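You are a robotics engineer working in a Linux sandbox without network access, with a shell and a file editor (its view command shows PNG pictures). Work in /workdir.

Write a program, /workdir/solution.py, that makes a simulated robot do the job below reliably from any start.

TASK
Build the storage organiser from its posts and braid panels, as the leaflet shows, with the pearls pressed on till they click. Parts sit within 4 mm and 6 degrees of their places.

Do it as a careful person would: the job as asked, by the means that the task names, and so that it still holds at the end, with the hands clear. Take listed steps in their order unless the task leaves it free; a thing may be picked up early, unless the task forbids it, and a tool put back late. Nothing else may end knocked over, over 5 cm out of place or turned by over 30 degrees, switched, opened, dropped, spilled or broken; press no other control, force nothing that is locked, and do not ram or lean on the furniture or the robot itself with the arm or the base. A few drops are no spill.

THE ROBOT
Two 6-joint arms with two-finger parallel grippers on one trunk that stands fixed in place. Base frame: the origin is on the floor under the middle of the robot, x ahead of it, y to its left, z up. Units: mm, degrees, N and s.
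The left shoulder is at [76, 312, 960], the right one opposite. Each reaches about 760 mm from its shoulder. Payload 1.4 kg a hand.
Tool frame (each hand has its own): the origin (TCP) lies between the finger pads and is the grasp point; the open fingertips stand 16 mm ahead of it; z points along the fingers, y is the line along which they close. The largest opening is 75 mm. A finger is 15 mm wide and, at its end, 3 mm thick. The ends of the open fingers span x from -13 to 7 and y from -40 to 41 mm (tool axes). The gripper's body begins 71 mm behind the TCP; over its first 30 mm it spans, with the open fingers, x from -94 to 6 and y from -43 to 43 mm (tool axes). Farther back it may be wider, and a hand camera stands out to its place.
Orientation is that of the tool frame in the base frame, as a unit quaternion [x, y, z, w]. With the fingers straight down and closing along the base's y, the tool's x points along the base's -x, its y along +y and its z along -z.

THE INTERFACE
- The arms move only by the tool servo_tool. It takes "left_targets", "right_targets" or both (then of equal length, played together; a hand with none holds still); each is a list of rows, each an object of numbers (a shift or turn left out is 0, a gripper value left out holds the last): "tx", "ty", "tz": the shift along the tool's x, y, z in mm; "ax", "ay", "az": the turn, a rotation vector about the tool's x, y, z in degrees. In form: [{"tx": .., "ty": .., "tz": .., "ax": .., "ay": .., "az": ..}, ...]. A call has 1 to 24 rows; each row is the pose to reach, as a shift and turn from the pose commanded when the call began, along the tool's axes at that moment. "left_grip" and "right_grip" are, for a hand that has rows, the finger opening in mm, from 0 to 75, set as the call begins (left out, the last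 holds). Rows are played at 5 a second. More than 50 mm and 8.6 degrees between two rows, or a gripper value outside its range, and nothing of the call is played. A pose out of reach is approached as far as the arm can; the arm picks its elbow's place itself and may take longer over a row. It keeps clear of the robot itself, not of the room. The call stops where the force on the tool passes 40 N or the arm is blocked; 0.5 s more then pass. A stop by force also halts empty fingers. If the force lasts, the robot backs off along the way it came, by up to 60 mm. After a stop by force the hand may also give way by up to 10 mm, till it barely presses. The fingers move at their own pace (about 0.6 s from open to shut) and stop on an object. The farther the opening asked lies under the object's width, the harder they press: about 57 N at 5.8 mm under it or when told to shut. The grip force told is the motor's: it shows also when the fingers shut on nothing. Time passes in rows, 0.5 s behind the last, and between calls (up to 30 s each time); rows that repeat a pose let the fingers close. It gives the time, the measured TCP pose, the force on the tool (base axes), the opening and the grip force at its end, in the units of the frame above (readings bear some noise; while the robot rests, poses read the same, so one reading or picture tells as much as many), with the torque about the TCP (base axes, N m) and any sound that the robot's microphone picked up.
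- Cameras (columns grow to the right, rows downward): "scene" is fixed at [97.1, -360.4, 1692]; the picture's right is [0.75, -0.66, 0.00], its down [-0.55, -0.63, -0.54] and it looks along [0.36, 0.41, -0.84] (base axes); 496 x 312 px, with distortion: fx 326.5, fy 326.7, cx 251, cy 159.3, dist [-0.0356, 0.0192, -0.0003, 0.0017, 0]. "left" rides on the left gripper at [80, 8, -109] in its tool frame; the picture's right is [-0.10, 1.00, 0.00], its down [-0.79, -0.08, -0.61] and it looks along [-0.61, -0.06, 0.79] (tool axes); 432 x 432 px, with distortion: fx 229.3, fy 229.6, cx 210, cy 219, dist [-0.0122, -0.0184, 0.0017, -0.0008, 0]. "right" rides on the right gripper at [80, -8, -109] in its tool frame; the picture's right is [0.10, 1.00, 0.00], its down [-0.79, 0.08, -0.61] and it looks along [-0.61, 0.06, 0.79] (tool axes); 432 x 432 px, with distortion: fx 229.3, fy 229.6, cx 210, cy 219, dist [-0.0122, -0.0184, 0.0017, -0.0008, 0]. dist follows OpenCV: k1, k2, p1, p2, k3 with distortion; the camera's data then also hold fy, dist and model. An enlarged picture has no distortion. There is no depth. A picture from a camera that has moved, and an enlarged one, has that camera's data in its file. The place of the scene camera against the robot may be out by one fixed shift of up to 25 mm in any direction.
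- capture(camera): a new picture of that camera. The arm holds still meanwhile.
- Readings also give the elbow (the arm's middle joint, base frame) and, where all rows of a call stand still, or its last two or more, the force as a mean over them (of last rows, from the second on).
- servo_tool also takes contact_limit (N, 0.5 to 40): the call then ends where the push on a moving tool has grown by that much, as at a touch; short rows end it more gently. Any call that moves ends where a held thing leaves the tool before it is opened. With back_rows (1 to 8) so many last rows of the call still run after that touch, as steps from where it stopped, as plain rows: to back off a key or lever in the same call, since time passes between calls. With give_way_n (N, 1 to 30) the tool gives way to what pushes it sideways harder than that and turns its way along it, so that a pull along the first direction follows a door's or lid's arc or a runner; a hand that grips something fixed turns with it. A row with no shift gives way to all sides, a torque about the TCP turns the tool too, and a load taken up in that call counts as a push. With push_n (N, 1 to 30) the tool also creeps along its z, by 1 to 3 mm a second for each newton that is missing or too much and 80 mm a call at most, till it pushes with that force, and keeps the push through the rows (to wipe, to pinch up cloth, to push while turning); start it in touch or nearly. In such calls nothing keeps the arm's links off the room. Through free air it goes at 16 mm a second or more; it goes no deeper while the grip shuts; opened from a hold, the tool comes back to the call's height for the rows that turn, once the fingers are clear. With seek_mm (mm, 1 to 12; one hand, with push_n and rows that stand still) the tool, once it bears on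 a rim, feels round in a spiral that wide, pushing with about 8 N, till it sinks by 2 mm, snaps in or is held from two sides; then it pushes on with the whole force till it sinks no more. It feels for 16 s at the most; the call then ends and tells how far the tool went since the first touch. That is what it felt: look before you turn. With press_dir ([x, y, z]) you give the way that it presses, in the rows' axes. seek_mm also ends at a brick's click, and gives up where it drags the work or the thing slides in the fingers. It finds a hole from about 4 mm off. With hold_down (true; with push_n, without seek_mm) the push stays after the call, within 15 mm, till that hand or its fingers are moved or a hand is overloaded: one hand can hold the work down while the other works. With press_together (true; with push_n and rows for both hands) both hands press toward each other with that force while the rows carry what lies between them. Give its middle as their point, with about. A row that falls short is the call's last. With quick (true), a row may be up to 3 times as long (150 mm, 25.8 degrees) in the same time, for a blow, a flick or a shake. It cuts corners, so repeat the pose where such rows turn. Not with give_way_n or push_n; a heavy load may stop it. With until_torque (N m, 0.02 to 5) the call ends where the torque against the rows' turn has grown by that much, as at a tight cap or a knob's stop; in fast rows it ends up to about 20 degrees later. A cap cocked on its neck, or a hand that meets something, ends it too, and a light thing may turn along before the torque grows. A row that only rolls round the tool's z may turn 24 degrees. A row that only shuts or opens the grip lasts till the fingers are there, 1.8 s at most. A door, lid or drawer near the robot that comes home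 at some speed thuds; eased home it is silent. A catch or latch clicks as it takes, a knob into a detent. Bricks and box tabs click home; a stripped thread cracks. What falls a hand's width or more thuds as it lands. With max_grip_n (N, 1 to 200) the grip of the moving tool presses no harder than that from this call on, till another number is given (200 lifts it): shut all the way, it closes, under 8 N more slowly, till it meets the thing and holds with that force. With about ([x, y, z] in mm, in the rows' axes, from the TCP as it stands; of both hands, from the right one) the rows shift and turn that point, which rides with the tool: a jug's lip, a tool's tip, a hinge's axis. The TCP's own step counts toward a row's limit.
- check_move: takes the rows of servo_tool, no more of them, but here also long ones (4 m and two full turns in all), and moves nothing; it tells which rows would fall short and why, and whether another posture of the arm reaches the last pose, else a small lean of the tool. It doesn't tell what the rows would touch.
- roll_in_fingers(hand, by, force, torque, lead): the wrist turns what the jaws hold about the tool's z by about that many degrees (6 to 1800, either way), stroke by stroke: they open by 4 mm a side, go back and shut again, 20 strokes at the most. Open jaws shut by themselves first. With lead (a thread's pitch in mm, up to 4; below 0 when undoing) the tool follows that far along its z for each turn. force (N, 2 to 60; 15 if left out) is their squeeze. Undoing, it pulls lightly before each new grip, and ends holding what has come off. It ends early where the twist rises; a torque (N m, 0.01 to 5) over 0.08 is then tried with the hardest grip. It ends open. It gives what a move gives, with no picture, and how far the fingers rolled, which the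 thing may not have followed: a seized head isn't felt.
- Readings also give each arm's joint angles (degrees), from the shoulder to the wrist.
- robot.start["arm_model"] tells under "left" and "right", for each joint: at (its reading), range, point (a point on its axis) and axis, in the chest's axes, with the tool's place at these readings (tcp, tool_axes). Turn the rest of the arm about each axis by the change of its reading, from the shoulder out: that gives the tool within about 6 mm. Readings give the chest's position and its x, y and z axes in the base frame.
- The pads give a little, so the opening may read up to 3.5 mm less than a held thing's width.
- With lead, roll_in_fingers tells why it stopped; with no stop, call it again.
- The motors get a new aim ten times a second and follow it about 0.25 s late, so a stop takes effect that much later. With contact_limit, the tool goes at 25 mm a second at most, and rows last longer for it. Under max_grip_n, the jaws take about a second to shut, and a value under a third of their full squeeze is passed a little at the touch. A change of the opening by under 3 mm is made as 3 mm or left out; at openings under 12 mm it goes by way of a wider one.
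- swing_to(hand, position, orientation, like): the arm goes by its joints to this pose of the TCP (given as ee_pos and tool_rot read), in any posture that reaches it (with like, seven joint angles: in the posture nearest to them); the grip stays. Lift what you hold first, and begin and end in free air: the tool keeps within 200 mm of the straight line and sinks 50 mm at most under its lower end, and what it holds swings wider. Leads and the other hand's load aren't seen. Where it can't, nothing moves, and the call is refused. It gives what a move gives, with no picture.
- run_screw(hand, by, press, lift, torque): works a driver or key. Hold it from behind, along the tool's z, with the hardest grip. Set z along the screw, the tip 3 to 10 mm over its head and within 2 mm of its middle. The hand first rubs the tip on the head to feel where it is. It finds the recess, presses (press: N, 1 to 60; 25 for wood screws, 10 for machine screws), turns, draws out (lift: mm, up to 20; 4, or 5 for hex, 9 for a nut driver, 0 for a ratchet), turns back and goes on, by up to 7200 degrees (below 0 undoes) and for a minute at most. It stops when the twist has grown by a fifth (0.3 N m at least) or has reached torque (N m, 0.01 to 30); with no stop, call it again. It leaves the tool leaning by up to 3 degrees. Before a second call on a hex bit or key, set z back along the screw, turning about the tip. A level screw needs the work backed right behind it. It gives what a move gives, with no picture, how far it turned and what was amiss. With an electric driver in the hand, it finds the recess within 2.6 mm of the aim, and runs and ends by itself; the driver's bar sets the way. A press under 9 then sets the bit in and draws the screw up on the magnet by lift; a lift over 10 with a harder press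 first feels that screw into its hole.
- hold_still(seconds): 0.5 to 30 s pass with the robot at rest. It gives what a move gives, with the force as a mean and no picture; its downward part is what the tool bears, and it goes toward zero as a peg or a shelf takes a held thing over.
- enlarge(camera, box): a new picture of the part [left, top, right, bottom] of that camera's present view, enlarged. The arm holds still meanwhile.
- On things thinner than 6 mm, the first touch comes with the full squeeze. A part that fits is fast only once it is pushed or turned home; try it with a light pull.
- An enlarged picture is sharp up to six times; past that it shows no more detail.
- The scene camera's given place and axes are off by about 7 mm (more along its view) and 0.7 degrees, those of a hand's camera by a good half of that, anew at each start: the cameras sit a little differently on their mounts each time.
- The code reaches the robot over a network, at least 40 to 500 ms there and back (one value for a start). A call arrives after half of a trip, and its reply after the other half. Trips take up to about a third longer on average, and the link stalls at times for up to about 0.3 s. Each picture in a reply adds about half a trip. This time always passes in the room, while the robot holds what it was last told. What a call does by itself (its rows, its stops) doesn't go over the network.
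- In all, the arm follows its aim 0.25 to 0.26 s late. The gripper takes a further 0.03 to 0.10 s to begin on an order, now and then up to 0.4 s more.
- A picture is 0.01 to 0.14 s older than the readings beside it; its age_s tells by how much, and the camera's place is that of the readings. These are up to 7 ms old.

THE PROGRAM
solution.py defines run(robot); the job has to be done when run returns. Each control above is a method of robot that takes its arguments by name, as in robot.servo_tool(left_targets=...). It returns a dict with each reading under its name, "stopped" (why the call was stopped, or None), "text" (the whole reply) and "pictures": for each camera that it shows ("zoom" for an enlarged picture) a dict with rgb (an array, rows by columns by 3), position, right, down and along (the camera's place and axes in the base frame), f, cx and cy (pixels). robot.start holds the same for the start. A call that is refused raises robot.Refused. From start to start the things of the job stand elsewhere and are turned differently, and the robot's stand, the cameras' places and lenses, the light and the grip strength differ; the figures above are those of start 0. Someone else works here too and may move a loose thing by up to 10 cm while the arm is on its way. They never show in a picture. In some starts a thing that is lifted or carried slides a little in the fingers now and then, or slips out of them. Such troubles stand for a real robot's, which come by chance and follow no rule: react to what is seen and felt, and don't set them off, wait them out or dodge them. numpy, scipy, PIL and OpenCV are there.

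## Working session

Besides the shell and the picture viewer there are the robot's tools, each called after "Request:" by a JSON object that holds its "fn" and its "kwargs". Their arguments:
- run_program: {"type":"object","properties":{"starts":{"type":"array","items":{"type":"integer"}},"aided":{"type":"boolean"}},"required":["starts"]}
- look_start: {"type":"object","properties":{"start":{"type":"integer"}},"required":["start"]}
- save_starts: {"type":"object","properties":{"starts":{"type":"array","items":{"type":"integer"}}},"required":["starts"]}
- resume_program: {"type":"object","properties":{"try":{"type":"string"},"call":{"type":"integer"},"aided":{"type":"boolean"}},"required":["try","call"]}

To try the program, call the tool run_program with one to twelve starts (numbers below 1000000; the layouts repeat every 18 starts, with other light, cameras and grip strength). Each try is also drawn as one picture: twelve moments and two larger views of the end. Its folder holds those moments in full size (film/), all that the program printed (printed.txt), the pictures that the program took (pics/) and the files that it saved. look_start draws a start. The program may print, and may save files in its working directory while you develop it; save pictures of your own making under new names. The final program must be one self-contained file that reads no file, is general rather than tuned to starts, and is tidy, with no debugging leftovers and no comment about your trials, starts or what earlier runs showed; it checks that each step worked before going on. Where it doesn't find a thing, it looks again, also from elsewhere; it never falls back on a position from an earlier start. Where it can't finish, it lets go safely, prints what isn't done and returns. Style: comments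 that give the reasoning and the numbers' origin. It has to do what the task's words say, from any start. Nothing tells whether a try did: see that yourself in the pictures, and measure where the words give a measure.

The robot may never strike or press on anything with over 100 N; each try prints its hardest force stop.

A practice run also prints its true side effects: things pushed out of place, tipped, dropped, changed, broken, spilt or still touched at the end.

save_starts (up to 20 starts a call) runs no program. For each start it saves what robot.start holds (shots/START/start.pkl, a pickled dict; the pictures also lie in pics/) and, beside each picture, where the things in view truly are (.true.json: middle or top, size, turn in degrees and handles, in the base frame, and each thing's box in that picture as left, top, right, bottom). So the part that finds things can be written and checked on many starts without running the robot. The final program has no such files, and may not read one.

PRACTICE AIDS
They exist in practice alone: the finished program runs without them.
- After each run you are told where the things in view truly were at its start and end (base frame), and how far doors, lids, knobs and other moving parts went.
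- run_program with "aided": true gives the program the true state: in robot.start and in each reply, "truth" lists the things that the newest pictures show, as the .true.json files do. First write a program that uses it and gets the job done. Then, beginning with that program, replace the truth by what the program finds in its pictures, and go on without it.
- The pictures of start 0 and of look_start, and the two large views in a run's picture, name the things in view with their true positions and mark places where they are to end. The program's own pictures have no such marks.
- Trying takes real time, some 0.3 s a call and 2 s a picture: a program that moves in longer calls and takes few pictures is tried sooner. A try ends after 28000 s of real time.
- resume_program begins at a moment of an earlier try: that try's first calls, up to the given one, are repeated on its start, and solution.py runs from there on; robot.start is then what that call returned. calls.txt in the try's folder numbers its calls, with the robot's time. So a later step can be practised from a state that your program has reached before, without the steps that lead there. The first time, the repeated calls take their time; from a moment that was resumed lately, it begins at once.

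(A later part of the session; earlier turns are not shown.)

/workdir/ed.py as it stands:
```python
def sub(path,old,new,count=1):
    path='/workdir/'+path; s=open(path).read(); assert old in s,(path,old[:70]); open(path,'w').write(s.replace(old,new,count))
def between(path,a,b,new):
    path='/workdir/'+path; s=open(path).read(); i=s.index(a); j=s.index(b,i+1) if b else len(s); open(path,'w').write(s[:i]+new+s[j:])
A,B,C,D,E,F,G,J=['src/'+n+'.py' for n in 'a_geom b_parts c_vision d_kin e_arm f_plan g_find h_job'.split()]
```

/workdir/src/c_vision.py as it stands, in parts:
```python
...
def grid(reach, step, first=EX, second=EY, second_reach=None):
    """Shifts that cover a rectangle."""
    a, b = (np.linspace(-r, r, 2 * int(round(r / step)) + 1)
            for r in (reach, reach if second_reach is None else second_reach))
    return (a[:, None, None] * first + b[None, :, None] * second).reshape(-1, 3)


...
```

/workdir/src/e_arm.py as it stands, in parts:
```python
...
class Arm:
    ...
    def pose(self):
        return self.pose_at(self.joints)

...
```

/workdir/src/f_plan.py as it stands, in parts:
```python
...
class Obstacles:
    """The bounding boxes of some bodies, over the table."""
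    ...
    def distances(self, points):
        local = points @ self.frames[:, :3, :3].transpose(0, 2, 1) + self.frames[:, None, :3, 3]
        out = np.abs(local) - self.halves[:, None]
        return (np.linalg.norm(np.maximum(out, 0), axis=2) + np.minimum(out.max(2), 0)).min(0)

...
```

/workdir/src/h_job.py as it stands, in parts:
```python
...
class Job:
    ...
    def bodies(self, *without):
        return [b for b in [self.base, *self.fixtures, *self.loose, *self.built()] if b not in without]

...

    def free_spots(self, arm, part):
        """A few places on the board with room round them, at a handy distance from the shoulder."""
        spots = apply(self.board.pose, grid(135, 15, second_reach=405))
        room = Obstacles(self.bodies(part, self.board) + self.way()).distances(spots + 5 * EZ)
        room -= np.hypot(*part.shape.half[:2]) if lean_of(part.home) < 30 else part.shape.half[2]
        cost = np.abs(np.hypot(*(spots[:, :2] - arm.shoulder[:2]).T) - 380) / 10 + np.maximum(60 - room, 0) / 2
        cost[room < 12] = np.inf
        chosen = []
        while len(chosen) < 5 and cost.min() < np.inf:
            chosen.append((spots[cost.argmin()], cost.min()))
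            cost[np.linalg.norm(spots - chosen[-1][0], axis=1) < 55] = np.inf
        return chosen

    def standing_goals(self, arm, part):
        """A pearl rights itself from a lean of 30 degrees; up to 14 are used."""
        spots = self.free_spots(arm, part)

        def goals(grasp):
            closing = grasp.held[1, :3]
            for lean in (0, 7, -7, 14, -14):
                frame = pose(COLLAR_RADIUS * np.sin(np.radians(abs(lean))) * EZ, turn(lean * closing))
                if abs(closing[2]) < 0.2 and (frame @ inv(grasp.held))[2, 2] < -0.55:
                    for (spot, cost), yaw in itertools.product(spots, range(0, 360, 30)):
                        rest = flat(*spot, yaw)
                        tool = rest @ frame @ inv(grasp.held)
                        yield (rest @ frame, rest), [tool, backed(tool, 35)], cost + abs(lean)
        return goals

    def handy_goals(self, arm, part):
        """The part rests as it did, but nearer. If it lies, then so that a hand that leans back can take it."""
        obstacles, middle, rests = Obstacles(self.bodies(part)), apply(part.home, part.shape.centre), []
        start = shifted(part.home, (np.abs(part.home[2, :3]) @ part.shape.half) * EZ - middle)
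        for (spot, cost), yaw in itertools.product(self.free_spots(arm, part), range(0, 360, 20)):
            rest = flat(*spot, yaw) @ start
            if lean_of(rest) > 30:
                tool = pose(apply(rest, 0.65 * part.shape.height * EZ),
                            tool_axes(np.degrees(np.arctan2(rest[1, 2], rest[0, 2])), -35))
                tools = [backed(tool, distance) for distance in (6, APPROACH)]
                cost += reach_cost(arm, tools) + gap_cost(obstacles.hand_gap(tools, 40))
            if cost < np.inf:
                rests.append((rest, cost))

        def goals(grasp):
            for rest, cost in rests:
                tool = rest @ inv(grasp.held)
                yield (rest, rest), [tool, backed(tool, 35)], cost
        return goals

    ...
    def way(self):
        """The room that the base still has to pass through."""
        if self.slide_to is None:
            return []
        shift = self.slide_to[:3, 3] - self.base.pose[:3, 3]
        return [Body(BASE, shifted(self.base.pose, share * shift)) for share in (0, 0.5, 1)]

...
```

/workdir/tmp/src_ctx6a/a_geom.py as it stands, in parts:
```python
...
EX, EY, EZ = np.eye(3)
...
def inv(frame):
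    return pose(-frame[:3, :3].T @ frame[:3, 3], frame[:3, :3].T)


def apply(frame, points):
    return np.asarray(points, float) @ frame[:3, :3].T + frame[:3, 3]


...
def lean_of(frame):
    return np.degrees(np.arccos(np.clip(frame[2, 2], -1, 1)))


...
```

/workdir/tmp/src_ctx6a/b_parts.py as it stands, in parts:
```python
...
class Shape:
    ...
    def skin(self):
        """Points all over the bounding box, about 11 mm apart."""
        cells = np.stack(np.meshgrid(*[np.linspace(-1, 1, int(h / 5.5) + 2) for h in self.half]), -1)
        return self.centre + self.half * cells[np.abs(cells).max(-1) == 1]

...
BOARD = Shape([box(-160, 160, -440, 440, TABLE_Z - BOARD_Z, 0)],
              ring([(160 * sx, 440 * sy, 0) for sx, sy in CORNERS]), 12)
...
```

```bash
cd /workdir && python3 - <<'E'
from ed import *
between(J,'    def free_spots(','    def standing_goals(','''    def free_spots(self, arm, part):
        """A few places on the board with room round them, at a handy distance from the shoulder, and their costs."""
        spots = apply(self.board.pose, grid(135, 15, second_reach=405))
        room = Obstacles(self.bodies(part, self.board) + self.way()).distances(spots + 5 * EZ)
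        cost = (np.abs(np.hypot(*(spots[:, :2] - arm.shoulder[:2]).T) - 380) / 10
                + np.maximum(75 - room, 0) / 2 + np.maximum(320 - spots[:, 0], 0) / 4)
        cost[room < 27] = np.inf
        chosen = []
        while len(chosen) < 7 and cost.min() < np.inf:
            chosen.append((spots[cost.argmin()], cost.min()))
            cost[np.linalg.norm(spots - chosen[-1][0], axis=1) < 55] = np.inf
        return chosen

''')
sub(J,'''        obstacles, middle, rests = Obstacles(self.bodies(part)), apply(part.home, part.shape.centre), []
''','''        obstacles, middle, rests = Obstacles(self.bodies(part)), apply(part.home, part.shape.centre), []
        things = Obstacles(self.bodies(part, self.board) + self.way())
''')
sub(J,'''            if lean_of(rest) > 30:
                tool = pose(apply(rest''','''            body = apply(rest, part.shape.skin())
            if things.distances(body).min() < 10 or (np.abs(apply(inv(self.board.pose), body))[:, :2] > BOARD.half[:2]).any():
                continue
            if lean_of(rest) > 30:
                tool = pose(apply(rest''')
E
(timeout 280 python3 tmp/dry.py 7 13 > tmp/o1.txt 2>&1 &) ; timeout 280 python3 tmp/dry.py 4 15 1 > tmp/o2.txt 2>&1; sleep 5; cat tmp/o1.txt tmp/o2.txt | tr -s ' ' | grep -v -E "cost [0-9] |cost 1[0-9] " | cut -c1-110
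```

```text
7 [407. -48.] []
 light post [580. 343. 751.] 89 left set_down cost 49 tilt 14 skew 0 [305. 121.] 3s
 light post [320. 148. 760.] 89 left insert_post cost 23 tilt 19 skew 0 [ 50. -100.] 1s
 light post [253. 228. 791.] 0 left insert_post cost 29 tilt 29 skew 12 [ -50. -100.] 0s
 pearl [522. 194. 760.] 88 left set_down cost 50 tilt 30 skew 0 [440. 358.] 1s
 pearl [285. 309. 759.] 88 left set_down cost 88 tilt 0 skew 0 [444. 372.] 10s
 pearl [366. 226. 760.] 87 left set_down cost 93 tilt 19 skew 0 [440. 358.] 7s
 pearl [440. 358. 764.] 0 left press_pearl cost 26 tilt 29 skew 0 [ -50. -100.] 3s
 pearl [433. 109. 760.] 90 left set_down cost 117 tilt 25 skew 0 [445. 372.] 4s
 pearl [440. 358. 764.] 0 left press_pearl cost 53 tilt 35 skew 0 [ 50. -100.] 2s
 time 59
13 [500. 50.] []
 slide [365. 25.]
 red panel [ 581. -160. 780.] 3 right insert_panel cost 21 tilt 19 skew 14 [ 50. -50.] 1s
 divider [ 580. -285. 803.] 2 right insert_panel cost 21 tilt 19 skew 14 [0. 0.] 0s
 pearl [345. 349. 759.] 88 left set_down cost 29 tilt 35 skew 0 [413. 441.] 3s
 pearl [261. 302. 751.] 88 left set_down cost 45 tilt 29 skew 0 [413. 441.] 3s
 pearl [510. 403. 760.] 87 left set_down cost 99 tilt 14 skew 0 [414. 456.] 2s
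 time 28
4 [502. 100.] []
 slide [367. 75.]
 dark post [701. 460. 749.] 89 left set_down cost 62 tilt 45 skew 0 [406. 405.] 2s
 dark post [400. 431. 760.] 89 left insert_post cost 21 tilt 15 skew 0 [50. 0.] 2s
 light post [673. 388. 751.] 90 left set_down cost 67 tilt 45 skew 12 [380. 455.] 1s
 light post [400. 431. 760.] 90 left insert_post cost 29 tilt 29 skew 0 [-50. 100.] 1s
 red panel [ 584. -110. 780.] 2 right insert_panel cost 29 tilt 19 skew 14 [ 50. -50.] 1s
 divider [ 583. -236. 804.] 2 right insert_panel cost 21 tilt 19 skew 14 [0. 0.] 0s
 pearl [403. 267. 759.] 89 left set_down cost 32 tilt 45 skew 0 [340. 506.] 5s
 pearl [304. 328. 759.] 88 left set_down cost 37 tilt 35 skew 0 [400. 431.] 5s
 pearl [441. 516. 759.] 88 left set_down cost 86 tilt 0 skew 0 [404. 462.] 5s
 pearl [400. 476. 761.] 88 left set_down cost 25 tilt 35 skew 0 [400. 476.] 3s
 pearl [607. 180. 762.] 88 left set_down cost 96 tilt 19 skew 0 [405. 462.] 2s
 pearl [400. 476. 761.] 88 left set_down cost 23 tilt 29 skew 0 [400. 476.] 1s
 time 48
15 [552. -3.] []
 pearl [419. 50. 761.] 87 left set_down cost 61 tilt 19 skew 15 [450. 238.] 1s
 slide [417. -3.]
 red panel [ 633. -213. 780.] 0 right insert_panel cost 56 tilt 46 skew 22 [ 50. -50.] 2s
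 divider [ 634. -339. 802.] 2 right insert_panel cost 52 tilt 52 skew 24 [0. 0.] 2s
 pearl [590. 383. 759.] 88 left set_down cost 31 tilt 45 skew 0 [480. 403.] 1s
 pearl [508. 314. 760.] 88 left set_down cost 47 tilt 45 skew 0 [435. 238.] 2s
 pearl [420. 327. 759.] 88 left set_down cost 25 tilt 45 skew 0 [435. 358.] 1s
 pearl [435. 358. 764.] 0 left press_pearl cost 26 tilt 35 skew 0 [ 50. -100.] 2s
 time 22
1 [502. 99.] []
 slide [367. 74.]
 red panel [ 582. -111. 780.] 3 right insert_panel cost 30 tilt 19 skew 14 [ 50. -50.] 1s
 divider [ 582. -237. 804.] 2 right insert_panel cost 21 tilt 19 skew 14 [0. 0.] 0s
 pearl [660. 438. 752.] 89 left set_down cost 36 tilt 45 skew 0 [400. 476.] 0s
 pearl [319. 319. 759.] 88 left set_down cost 36 tilt 35 skew 0 [400. 476.] 3s
 pearl [461. 386. 760.] 88 left set_down cost 74 tilt 35 skew 0 [400. 476.] 3s
 pearl [463. 265. 759.] 88 left set_down cost 78 tilt 19 skew 0 [400. 476.] 1s
 time 21
```

```bash
cd /workdir && ls && wc -l src/*.py && cat exp/main.py && cat build.py
```

```text
build.py
ed.py
exp
head.py
kin0.py
kin1.py
lib.py
mont.py
pics
runs
shots
solution.py
src
start0
tmp
vis0.py
   135 src/a_geom.py
   169 src/b_parts.py
   287 src/c_vision.py
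   201 src/d_kin.py
   156 src/e_arm.py
   181 src/f_plan.py
   269 src/g_find.py
   842 src/h_job.py
  2240 total
RESUME=None
LIMIT=1000; MOST_SETBACKS=6
def run(robot):
    job=restore(Counted(robot),RESUME) if RESUME else Job(Counted(robot))
    step=Job.step
    def logged(self):
        if not any(a.held for a in self.arms):
            save(self)
            if COUNT[0]>LIMIT: raise Stuck('limit')
        step(self)
    Job.step=logged
    try: job.build(); save(job); print('done; setbacks',job.setbacks,COUNT[0],round(time.process_time()))
    except Stuck as e: print('STUCK',e,COUNT[0],job.setbacks,len(job.built())); P('STUCK',e)
    if COUNT[0]<=LIMIT: job.withdraw()
    import resource
    P('END',[pl.kind for pl in job.places if not pl.part],resource.getrusage(0).ru_maxrss>>10,'MB')
import sys,glob
out=''.join(open(f).read() for f in sorted(glob.glob('/workdir/src/[a-y]_*.py')))
for f in sys.argv[1:]: out+='\n\n'+open(f).read()
open('/workdir/solution.py','w').write(out); compile(out,'s','exec'); print(len(out.splitlines()),'lines')
```

```bash
cd /workdir && cat src/h_job.py
```

```text
# ---------------------------------------------------------------- the job


class Place:
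    """Where a part belongs, in the base's frame; it fits there at every multiple of period."""

    def __init__(self, kind, x, y, z, yaw, period):
        self.kind, self.frame, self.period, self.part = kind, flat(x, y, z, yaw), period, None


def leaflet():
    """The leaflet's steps in their order. Within a step the order is free."""
    half = PITCH / 2
    return [[Place("light post" if y else "dark post", x, y, 0, 0, 90) for x in (half, -half) for y in (-PITCH, 0, PITCH)],
            [Place("red panel", x, y, 0, 0, 180) for x in (half, -half) for y in (half, -half)],
            [Place("green panel", 0, y, 0, 90, 180) for y in (PITCH, -PITCH)],
            [Place("divider", 0, 0, 0, 90, 180)],
            [Place("pearl", x, y, POST_HEIGHT, 0, 15) for x in (half, -half) for y in (-PITCH, PITCH)]]


# Survey views of the left arm: the camera's place and what it looks at, both from the base's
# middle, and a swivel and lean that exercise the wrist. The right arm's are their mirror image.
VIEWS = [((-250, 230, 310), (0, 0), 0, 0), ((-90, 300, 290), (0, 60), 0, 8), ((-260, -10, 260), (0, 60), 10, -8),
         ((-130, 110, 330), (0, 60), -25, 0), ((-270, 140, 215), (0, 40), 0, 10), ((-330, 260, 330), (-110, 250), 0, 0),
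         ((-250, 430, 300), (-60, 240), 0, 0), ((-240, 100, 300), (-40, 290), 0, 0),
         ((-130, 280, 310), (60, 290), 0, 0), ((-110, 450, 280), (70, 270), 0, 0)]
WORK_SPOT = np.array([365.0, 20])    # with the base here, both arms reach its places with a hand that leans little


MOST_SETBACKS = 20
POST_LEAN, POST_AIM = 13.0, 1.8      # so leaned, a tenon's corner that is aimed this far inside dips 2.3 mm into the hole


def on_board(base):
    return flat(*base[:2, 3], BASE_Z, yaw_of(base))


def leaned(hole, signs, inside, depth, lean):
    """A post that leans over one corner of its tenon, which lies so far inside the hole and so deep."""
    signs = np.r_[signs, 0]
    return (hole @ pose(signs * (TENON - inside) - depth * EZ, turn(lean * np.cross(EZ, signs)))
            @ pose(TENON_LENGTH * EZ - signs * TENON))


class Stuck(Exception):
    """The job cannot go on."""


class Job:
    def __init__(self, robot):
        self.robot, self.calibration = robot, Calibration()
        self.arms = self.left, self.right = [Arm(robot, self.calibration, side) for side in (1, -1)]
        self.steps = leaflet()
        self.places = [place for step in self.steps for place in step]
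        self.base = self.board = None
        self.fixtures, self.loose = [], []
        self.slide_to = None      # where the base has yet to be slid to
        self.carrying = None      # the arm, grasp and last step for the part in hand
        self.aim = None           # the arm at work and the pose that it is making for
        self.setbacks = 0

    # ---- what is where

    def built(self):
        return [place.part for place in self.places if place.part]

    def bodies(self, *without):
        return [b for b in [self.base, *self.fixtures, *self.loose, *self.built()] if b not in without]

    def move_base(self, frame):
        """The base takes along what is built on it."""
        for part in self.built():
            part.pose = frame @ inv(self.base.pose) @ part.pose
        self.base.pose = frame

    def other(self, arm):
        return self.right if arm is self.left else self.left

    def obstacles(self, arm, *without):
        return Obstacles(self.bodies(*without) + [Body(shape, self.other(arm).pose) for shape in HAND_BOXES])

    def view_from(self, arm, tool):
        try:
            arm.swing(arm.joints_at(tool))
        except self.robot.Refused:
            return None
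        arm.note(self.robot.hold_still(seconds=0.7))
        return arm.look()

    def calibrate(self):
        """Finds the base and looks at it from many sides, which shows each arm's errors."""
        calibration, pictures, close = self.calibration, [], []
        for arm in self.arms:
            arm.swing(arm.joints_at(arm.home))
        for arm in self.arms:
            own, mirror = [], np.array([1, arm.side, 1])
            for x, y, tilt in [(362, 100, 20), (330, 0, 10), (400, 200, 25), (420, 50, 30)]:
                picture = self.view_from(arm, pose((x, y * arm.side, 985), tool_axes(0, tilt)))
                if picture:
                    own.append(picture)
                    if sight_plate(calibration, picture, BASE, spot_plate(picture, BASE, (-6, -3, 0, 3, 6)), 18):
                        break
            else:
                raise Trouble("the base is not to be found")
            for index, (eye, target, swivel, lean) in enumerate(VIEWS):
                if index < 4:
                    calibration.solve()
                middle = calibration.plate(BASE)[:3, 3]
                picture = self.view_from(arm, aimed(arm, middle + mirror * eye, middle + mirror * (*target, 0),
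                                                    swivel * arm.side, lean * arm.side))
                if picture:
                    own.append(picture)
                    sight_plate(calibration, picture, BASE, calibration.plate(BASE), 18)
                    if index >= 5:
                        close += [arm.look(frame=[left, 0, left + 216, 216]) for left in (0, 216)]
            arm.swing(arm.joints_at(arm.home))
            calibration.find_mount(own)
            pictures += own
        calibration.solve(2)
        pictures = [calibration.place(picture) for picture in pictures]
        # The spare block is a second landmark, right among the loose parts.
        for picture in pictures:
            if BLOCK in calibration.plates:
                break
            if picture.side > 0:
                sight_plate(calibration, picture, BLOCK, spot_plate(picture, BLOCK, (0,)), 12)
        if BLOCK in calibration.plates:
            calibration.sightings.pop()
            for picture in pictures:
                sight_plate(calibration, picture, BLOCK, calibration.plate(BLOCK), 6)
            calibration.solve(2)
            self.fixtures.append(Body(BLOCK, calibration.plate(BLOCK)))
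        self.base = Body(BASE, calibration.plate(BASE))
        return [[calibration.place(picture) for picture in group] for group in (pictures, close)]

    def survey(self):
        self.fixtures = []
        whole, close = self.calibrate()
        base = self.base.pose
        board = outline(whole, BOARD, [flat(*base[:2, 3], BOARD_Z, yaw_of(base) + yaw) for yaw in (0, -3, 3)], grid(100, 10))
        if not board:
            raise Trouble("the work board is not to be found")
        # The leaflet leans back by 30 degrees on a low foot, somewhere behind the board.
        easel = outline(whole, LEAFLET, [board.pose @ flat(275, 0, -3, yaw) @ pose(rot=turn((0, 30, 0)))
                                         for yaw in range(-18, 19, 6)], grid(70, 10, second_reach=220))
        board.pose, self.board = flat(*board.pose[:2, 3], BOARD_Z, yaw_of(board.pose)), board
        self.fixtures += [board, easel] if easel else [board]
        self.find(whole + close, apply(board.pose, grid(280, 4, second_reach=480) + 40 * EX))
        self.slide_to = self.work_pose()

    def missing(self):
        """The kinds of the parts whose whereabouts are not known."""
        kinds = [place.kind for place in self.places if not place.part]
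        for part in self.loose + [arm.held for arm in self.arms if arm.held]:
            kinds.remove(part.kind)
        return kinds

    def find(self, pictures, area):
        plates = [body for body in self.bodies() if body.shape in (BOARD, BASE, BLOCK)]
        parts, stands = detect(pictures, self.missing(), area, plates, self.bodies(self.board))
        self.loose += parts
        self.fixtures += stands
        self.trace("found", None, [], [(p.kind, apply(p.pose, p.shape.centre).round().tolist(), int(lean_of(p.pose))) for p in parts], self.missing())

    def look_round(self, centre):
        """Looks at a spot from four sides, forgets the parts that have gone from there, and seeks the missing ones."""
        centre = np.r_[centre[:2], BOARD_Z]
        arm = min(self.arms, key=lambda arm: np.linalg.norm(centre - arm.shoulder) + 1000 * bool(arm.held))
        self.park(self.other(arm))
        back, pictures = unit((arm.shoulder - centre) * (1, 1, 0)), []
        for azimuth, distance, height in ((-55, 170, 250), (0, 190, 240), (55, 170, 250), (0, 60, 290)):
            self.go(arm, aimed(arm, centre + distance * turn((0, 0, azimuth)) @ back + height * EZ, centre), 75)
            pictures += [arm.look(), arm.look(centre, 250)]
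        if np.linalg.norm(self.base.pose[:3, 3] - centre) < 170:
            self.find_base(pictures[-2::-2])
        for part in list(self.loose):
            middle, before = apply(part.pose, part.shape.centre), part.pose
            clear = clearest(pictures, middle, self.bodies(part))
            if np.linalg.norm(middle - centre) < 160 and len(clear) > 3:
                search(clear[:3], part, [before], grid(9, 1.5), 1.5, self.bodies(part))
                if settle(clear, part, self.bodies(part)) < 0.45:
                    self.trace("gone", clear[:2], [part], part.kind, middle)
                    self.loose.remove(part)
        self.find(pictures, centre + grid(220, 4))

    def search_table(self):
        for y, x in itertools.product((300, 60, -180, -380), (-90, 130)):
            if self.missing():
                self.look_round(apply(self.board.pose, (x, y, 0)))
        if self.missing():
            raise Stuck("not to be found: " + ", ".join(self.missing()))

    # ---- carrying

    def go(self, arm, tool, opening=None, make_way=True):
        """Travels to a pose, with the hand and what it holds clear of everything known."""
        points, other = hand_points(max(arm.width, opening or 0)), self.other(arm)
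        if arm.held:
            points = np.r_[points, apply(arm.grasp, arm.held.shape.skin())]
        if make_way and any(arms_gap(joints, other.joints, arm.side) < 110
                            for joints in np.linspace(arm.joints, arm.joints_at(tool), 6)[1:]):
            self.park(other)
        up, across, down = route(arm, tool, self.obstacles(arm), points)
        if up:
            arm.follow(up)
        if not arm.in_step:
            arm.swing(arm.joints)
        arm.follow(across, rest=1 if down else 3, grip=opening)
        if down:
            arm.follow(down, rest=2)

    def park(self, arm):
        if np.linalg.norm(arm.pose[:3, 3] - arm.home[:3, 3]) > 30:
            self.go(arm, arm.home, make_way=False)

    def refind(self, arm, part):
        """Looks closely at a part that is about to be taken; someone may have moved it."""
        bodies = [part, part.stand] if part.stand else [part]
        before, others = [body.pose for body in bodies], self.bodies(*bodies)
        for reach in (12, 22):
            picture = arm.look(apply(part.pose, part.shape.centre), 2 * np.linalg.norm(part.shape.half) + 2 * reach + 16)
            share, count = (locate_in_stand if part.stand else locate)([picture], part, reach, others)
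            self.trace("refind", [picture], bodies, share, count, six_of(inv(before[0]) @ part.pose))
            if share > 0.6 and count > 20:
                return
            for body, frame in zip(bodies, before):
                body.pose = frame
        raise Trouble("the %s is not where it was" % part.kind)

    def take(self, arm, part, grasp):
        middle = part.shape.centre
        offset = grasp.tool[:3, 3] - apply(part.pose, middle)
        self.aim = arm, grasp.tool
        self.go(arm, backed(grasp.tool, APPROACH), grasp.opening)
        before = part.pose
        self.refind(arm, part)
        swivel = 0 if part.shape is PEARL and is_upright(part) else turn_of(part.pose[:3, :3] @ before[:3, :3].T)[2]
        tool = flat(*apply(part.pose, middle), swivel) @ pose(offset, grasp.tool[:3, :3])
        arm.line(tool, 10, rest=2)
        reached = arm.pose
        arm.fingers(0, max_grip_n=8 if grasp.skew else 200)
        if abs(arm.width - grasp.width + 1) < 3.5 + grasp.skew / 2:
            self.loose.remove(part)
            part.home = part.pose
            arm.held, arm.grasp = part, pose((inv(reached) @ tool)[:3, 3] * (1, 0, 1)) @ grasp.held
            arm.line(raised(arm, reached, 25), 8)
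            if grasp.skew:
                arm.fingers(0, max_grip_n=200)
        self.trace("took", None, [], part.kind, arm.width, six_of(inv(tool) @ reached))
        if abs(arm.width - grasp.width + 1) > 3.5:
            if arm.held:
                arm.line(reached, 8)
                arm.held = None
                self.loose.append(part)
            arm.fingers(grasp.opening)
            arm.line(backed(reached, APPROACH), 10)
            raise Trouble("the fingers did not get the %s" % part.kind)

    def release(self, arm, spare=16):
        part, arm.held = arm.held, None
        part.pose = arm.pose @ arm.grasp
        arm.fingers(min(75, arm.width + spare))
        return part

    def landmarks(self):
        return [self.base] + [place.part for place in self.steps[0] if place.part]

    def base_fit(self, pictures, others, frame, sigma):
        """A fit of the base, which lies at frame within sigma, and of its posts, which have some play."""
        fit = Fit(pictures, others).tie(self.base, sigma, frame)
        for place in self.steps[0]:
            if place.part:
                quarters = round(yaw_of(inv(self.base.pose) @ place.part.pose) / 90)
                fit.tie(place.part, [0.4, 0.4, 0.2, 1, 1, 3], place.frame @ flat(0, 0, 0, 90 * quarters), to=self.base)
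        return fit

    def find_base(self, pictures):
        """Makes sure where the base is; it is loose, and may have been shoved or moved."""
        before, others = on_board(self.base.pose), self.built()
        for reach, step, turns in ((8, 2, (0, -3, 3)), (112, 4, range(-32, 33, 4))):
            matches = []
            for yaw in turns:
                self.move_base(before @ flat(0, 0, 0, yaw))
                shift, score = best_shift(pictures[:3], self.landmarks()[:1 if reach > 50 else None], grid(reach, step), step, others)
                matches.append((score, shifted(self.base.pose, shift)))
            self.move_base(max(matches, key=lambda match: match[0])[1])
            fit = self.base_fit(pictures, others, self.base.pose, [9, 9, 0.2, 0.1, 0.1, 5]).tie_hands(1.5, 0.3)
            share, count = fit.solve((4, 2.5, 1.5, 1)).borne_out(self.landmarks())
            self.trace("find base", pictures[:3], self.landmarks(), share, count, six_of(inv(before) @ self.base.pose))
            if share > 0.6 and count > 60:
                return True
        self.move_base(before)
        return False

    def inspect(self, arm, point, size, reach, watched=False, needed=8):
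        """Measures the held part against the base and its posts, all in the same pictures.
< truncated lines 297-548 >
... 2.5)
            if np.abs(arm.misses(tool(STUD_HEIGHT), [arm.grasp[:3, 3]])[0, :2]).max() > 0.9:
                arm.poise(tool(STUD_HEIGHT), [arm.grasp[:3, 3]], 5, 0.9)
            self.trace("pearl over", None, [], arm.misses(tool(STUD_HEIGHT), [arm.grasp[:3, 3]])[0], height())
            arm.play([arm.command + arm.dip(seat(0), height() - 4.5)] * 3)
            arm.line(tool(0), 2, rest=1)
            self.trace("pearl down", None, [], height(), arm.force)
            for force in (9, 15, 21, 28, 36) if height() < 4 else ():
                # The wrist is led by a little less, as its friction helps it hold.
                arm.play([arm.joints_at(tool(0)) + arm.bias(seat(0), -force * EZ) * (1, 1, 1, 0.8, 0.8, 0.8)] * 4)
                self.trace("press", None, [], force, height(), arm.force, arm.heard)
                if "snap" in arm.heard:
                    arm.play([arm.joints_at(tool(0))] * 3)
                    return self.fitted(arm, place, yaw)
            arm.line(tool(22), 5)
        raise Trouble("the pearl does not click on")

    # ---- setting parts aside

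    def free_spots(self, arm, part):
        """A few places on the board with room round them, at a handy distance from the shoulder, and their costs."""
        spots = apply(self.board.pose, grid(135, 15, second_reach=405))
        room = Obstacles(self.bodies(part, self.board) + self.way()).distances(spots + 5 * EZ)
        cost = (np.abs(np.hypot(*(spots[:, :2] - arm.shoulder[:2]).T) - 380) / 10
                + np.maximum(75 - room, 0) / 2 + np.maximum(320 - spots[:, 0], 0) / 4)
        cost[room < 27] = np.inf
        chosen = []
        while len(chosen) < 7 and cost.min() < np.inf:
            chosen.append((spots[cost.argmin()], cost.min()))
            cost[np.linalg.norm(spots - chosen[-1][0], axis=1) < 55] = np.inf
        return chosen

    def standing_goals(self, arm, part):
        """A pearl rights itself from a lean of 30 degrees; up to 14 are used."""
        spots = self.free_spots(arm, part)

        def goals(grasp):
            closing = grasp.held[1, :3]
            for lean in (0, 7, -7, 14, -14):
                frame = pose(COLLAR_RADIUS * np.sin(np.radians(abs(lean))) * EZ, turn(lean * closing))
                if abs(closing[2]) < 0.2 and (frame @ inv(grasp.held))[2, 2] < -0.55:
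                    for (spot, cost), yaw in itertools.product(spots, range(0, 360, 30)):
                        rest = flat(*spot, yaw)
                        tool = rest @ frame @ inv(grasp.held)
                        yield (rest @ frame, rest), [tool, backed(tool, 35)], cost + abs(lean)
        return goals

    def handy_goals(self, arm, part):
        """The part rests as it did, but nearer. If it lies, then so that a hand that leans back can take it."""
        obstacles, middle, rests = Obstacles(self.bodies(part)), apply(part.home, part.shape.centre), []
        things = Obstacles(self.bodies(part, self.board) + self.way())
        start = shifted(part.home, (np.abs(part.home[2, :3]) @ part.shape.half) * EZ - middle)
        for (spot, cost), yaw in itertools.product(self.free_spots(arm, part), range(0, 360, 20)):
            rest = flat(*spot, yaw) @ start
            body = apply(rest, part.shape.skin())
            if things.distances(body).min() < 10 or (np.abs(apply(inv(self.board.pose), body))[:, :2] > BOARD.half[:2]).any():
                continue
            if lean_of(rest) > 30:
                tool = pose(apply(rest, 0.65 * part.shape.height * EZ),
                            tool_axes(np.degrees(np.arctan2(rest[1, 2], rest[0, 2])), -35))
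                tools = [backed(tool, distance) for distance in (6, APPROACH)]
                cost += reach_cost(arm, tools) + gap_cost(obstacles.hand_gap(tools, 40))
            if cost < np.inf:
                rests.append((rest, cost))

        def goals(grasp):
            for rest, cost in rests:
                tool = rest @ inv(grasp.held)
                yield (rest, rest), [tool, backed(tool, 35)], cost
        return goals

    def set_down(self, arm, goal, rest):
        tool = goal @ inv(arm.grasp)
        self.go(arm, shifted(tool, 20 * EZ))
        arm.line(shifted(tool, -1.5 * EZ), 4, rest=2)
        self.trace("set", None, [], six_of(inv(tool) @ arm.pose), arm.force)
        arm.relax()
        part = self.release(arm, 24)
        part.pose = shifted(rest, (part.pose[:3, 3] - goal[:3, 3]) * (1, 1, 0))
        self.loose.append(part)
        arm.line(backed(arm.pose, APPROACH), 10)

    # ---- bringing the base within reach

    def work_pose(self):
        """The pose nearest to WORK_SPOT that the base can slide to, staying on the board and off the fixtures."""
        fixtures = Obstacles([body for body in self.fixtures if body is not self.board])
        rim = grid(BASE.half[0], 10, second_reach=BASE.half[1])

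        def free(shift):
            end = apply(self.base.pose, rim) + shift
            # The corner posts, on which the pearls are pressed, stay over the board.
            return ((np.abs(apply(inv(self.board.pose), end)[:, :2]) < BOARD.half[:2] + 6).all()
                    and all(fixtures.distances(end - share * shift - 8 * EZ).min() > 10 for share in (0, 0.25, 0.5, 0.75)))

        def cost(shift):
            return np.linalg.norm((self.base.pose[:2, 3] + shift[:2] - WORK_SPOT) * (1, 0.7)) + 0.2 * abs(shift[1])

        shift = next(filter(free, sorted(grid(200, 5, second_reach=35), key=cost)), np.zeros(3))
        return shifted(self.base.pose, shift) if cost(np.zeros(3)) > cost(shift) + 35 else None

    def way(self):
        """The room that the base still has to pass through."""
        if self.slide_to is None:
            return []
        shift = self.slide_to[:3, 3] - self.base.pose[:3, 3]
        return [Body(BASE, shifted(self.base.pose, share * shift)) for share in (0, 0.5, 1)]

    def slide_base(self, post):
        """Takes hold of a post that stands in the base, and draws the base along by it."""
        shift = self.slide_to[:3, 3] - self.base.pose[:3, 3]

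        def goals(grasp):
            yield (), [shifted(grasp.tool, shift)], 10 * grasp.skew
        plans = [(arm, plan(arm, post, goals, Obstacles(self.bodies(post)))) for arm in self.arms]
        arm, grasp = min(plans, key=lambda entry: entry[1].cost + 10 * (entry[0] is self.right) if entry[1] else np.inf)
        if grasp:
            self.aim = arm, grasp.tool
            self.go(arm, backed(grasp.tool, APPROACH), grasp.opening)
            self.inspect(arm, post.pose[:3, 3], 220, 8)
            arm.line(post.pose @ inv(grasp.held), 10, rest=2)
            arm.fingers(0, max_grip_n=200)
            self.drag(arm, post.pose[:3, 3], shifted(self.base.pose, shift))
            arm.fingers(grasp.opening)
            arm.line(backed(arm.pose, APPROACH), 12)
            self.slide_to, self.aim = None, (arm, arm.pose)
            self.inspect(arm, post.pose[:3, 3], 260, 20)
        self.slide_to = None

    # ---- what to do next

    def ways(self, arm, part, places):
        """What can be done with a part, the most direct first: the goals, the last step and a cost."""
        places = [place for place in places if place.kind == part.kind]
        if part.shape in (PANEL, DIVIDER):
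            yield self.panel_goals(places), self.insert_panel, 0
            return
        if part.shape is not PEARL:
            yield self.post_goals(places), self.insert_post, 0
        elif places and lean_of(part.home) < 30:
            yield self.pearl_goals(places), self.press_pearl, 0
        else:
            yield self.standing_goals(arm, part), self.set_down, 0
        # Other parts go first, as that may make room, but a lying post needs the base still bare.
        yield self.handy_goals(arm, part), self.set_down, 60 * (part.shape is PEARL or lean_of(part.home) < 30)

    def move_for(self, part, places):
        """The most direct way on for a part that is not too chancy, as cost, arm, grasp and last step."""
        arms = sorted(self.arms, key=lambda arm: np.linalg.norm(part.pose[:3, 3] - arm.shoulder))
        arms = [arm for arm in arms if np.linalg.norm(part.pose[:2, 3] - arm.shoulder[:2]) < 740]
        best, part.home = (np.inf,), part.pose
        for options in zip(*(self.ways(arm, part, places) for arm in arms)):
            for arm, (goals, finish, extra) in zip(arms, options):
                grasp = plan(arm, part, goals, Obstacles(self.bodies(part)))
                if grasp and grasp.cost + extra < best[0]:
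                    best = (grasp.cost + extra, arm, grasp, finish)
                if best[0] < 85 + 20 * part.moves:
                    return best
        return best

    def advance(self, parts, places):
        """Takes one of the parts to one of the places, or else a step on its way there."""
        def urgency(part):
            # Parts that lie or stand far off need a steep hand, for which there is more room early on.
            return -min(np.linalg.norm(part.pose[:3, 3] - arm.shoulder) for arm in self.arms) \
                - 300 * (is_upright(part) == (part.shape is PEARL))

        best = (np.inf,)
        for part in sorted(parts, key=urgency):
            move = self.move_for(part, places)
            if move[0] < best[0]:
                best = (*move, part)
            if best[0] < 62:
                break
        if best[0] == np.inf or best[-1].moves > 7:
            raise Stuck("no grasp takes the %s on" % parts[0].kind)
        cost, arm, grasp, finish, part = best
        self.trace("PLAN", None, [], part.kind, apply(part.pose, part.shape.centre).round(), int(lean_of(part.pose)), arm.name, finish.__name__, "cost %d tilt %d skew %d" % (cost, lean_of(grasp.tool @ pose(rot=turn((180, 0, 0)))), grasp.skew), grasp.goal[0].frame[:2, 3] if finish != self.set_down else grasp.goal[1][:2, 3].round())
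        part.moves += 1
        self.carrying = arm, grasp, finish
        self.take(arm, part, grasp)

    def open_places(self):
        """The empty places of the first step that is not complete."""
        return next(filter(None, ([place for place in step if not place.part] for step in self.steps)), [])

    def step(self):
        places = self.open_places()
        if any(arm.held for arm in self.arms):
            arm, grasp, finish = self.carrying
            self.aim = arm, grasp.goal_tool
            finish(arm, *grasp.goal)
        elif self.missing():
            self.search_table()
        elif self.slide_to is not None:
            anchor = min(self.steps[0], key=lambda place: np.hypot(*place.frame[:2, 3]) + place.frame[0, 3] / 9)
            way = Obstacles(self.way())
            blocking = [part for part in self.loose if part.shape not in (PANEL, DIVIDER)
                        and way.distances(apply(part.pose, part.shape.skin())).min() < 14]
            if not anchor.part:
                parts = [part for part in self.loose if part.kind == anchor.kind]
                self.advance([part for part in parts if part in blocking]
                             or [part for part in parts if is_upright(part)] or parts, [anchor])
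            elif blocking:
                self.advance(blocking, places)
            else:
                self.slide_base(anchor.part)
        else:
            self.advance([part for part in self.loose if any(part.kind == place.kind for place in places)], places)

    def rethink(self):
        """Chooses anew where the part in hand goes: the base may have moved, or that way have failed."""
        arm, grasp, _ = self.carrying
        grasp.held, best = arm.grasp, np.inf
        for goals, finish, extra in self.ways(arm, arm.held, self.open_places()):
            cost = extra + choose_goal(arm, grasp, goals, Obstacles(self.bodies()), best - extra)
            if cost < best:
                best, self.carrying = cost, (arm, grasp, finish)
        self.trace("rethink", None, [], best, self.carrying[2].__name__)

    def recover(self):
        """After a mishap the place is looked over anew. A part that is still in the fingers is tried again."""
        reply = self.robot.hold_still(seconds=1)
        for arm in self.arms:
            arm.note(reply)
        if self.aim:
            arm, tool = self.aim
            if arm.held and arm.width < 2:
                self.trace("LOST", None, [], arm.held.kind, arm.pose[:3, 3])
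                arm.held, tool = None, arm.pose
            else:
                arm.failed_at.append(tool)
            self.aim = None
            self.look_round(tool[:3, 3])
        if any(arm.held for arm in self.arms):
            self.rethink()

    def review(self):
        """Looks at the finished organiser from both sides; returns the places whose parts it does not bear out."""
        pictures, middle = [], apply(self.base.pose, 40 * EZ)
        for arm in self.arms:
            for eye in ((-170, 90, 230), (40, 260, 210)):
                self.go(arm, aimed(arm, middle + np.array(eye) * (1, arm.side, 1), middle), 75)
                pictures.append(arm.look(middle, 300))
            self.park(arm)
        self.find_base(pictures)
        wrong = []
        for place in self.places:
            part, frame = place.part, self.base.pose @ place.frame
            others = [body for body in self.bodies(part)]
            fit = Fit(pictures, others).tie(part, [1, 1, 2, 1, 1, 2]).solve((3, 2, 1.2))
            self.trace("review", None, [], part.kind, "%.2f %d" % fit.support[part], part.pose[:3, 3] - frame[:3, 3])
        self.trace("review", pictures, self.built())
        return wrong

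    def build(self):
        troubled = False
        while True:
            try:
                if troubled:
                    self.recover()
                troubled = False
                if not self.board:
                    self.survey()
                elif self.open_places():
                    self.step()
                else:
                    return self.review()
            except (Trouble, self.robot.Refused) as trouble:
                self.setbacks, troubled = self.setbacks + 1, True
                self.trace("TROUBLE", None, [], trouble)
                if self.setbacks > MOST_SETBACKS:
                    raise Stuck(str(trouble))

    def withdraw(self):
        """Puts back what a hand still holds, and takes both hands out of the way."""
        for arm in self.arms:
            try:
                if arm.held:
                    self.set_down(arm, arm.held.home, arm.held.home)
                self.park(arm)
            except (Trouble, self.robot.Refused) as trouble:
                print("the %s hand could not withdraw: %s" % (arm.name, trouble))


def run(robot):
    job = Job(robot)
    try:
        job.build()
    except Stuck as reason:
        print("stopped:", reason)
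    if job.board:
        job.withdraw()
    undone = [place.kind for place in job.places if not place.part]
    print("not in place: " + ", ".join(undone) if undone else "the organiser is built")
```

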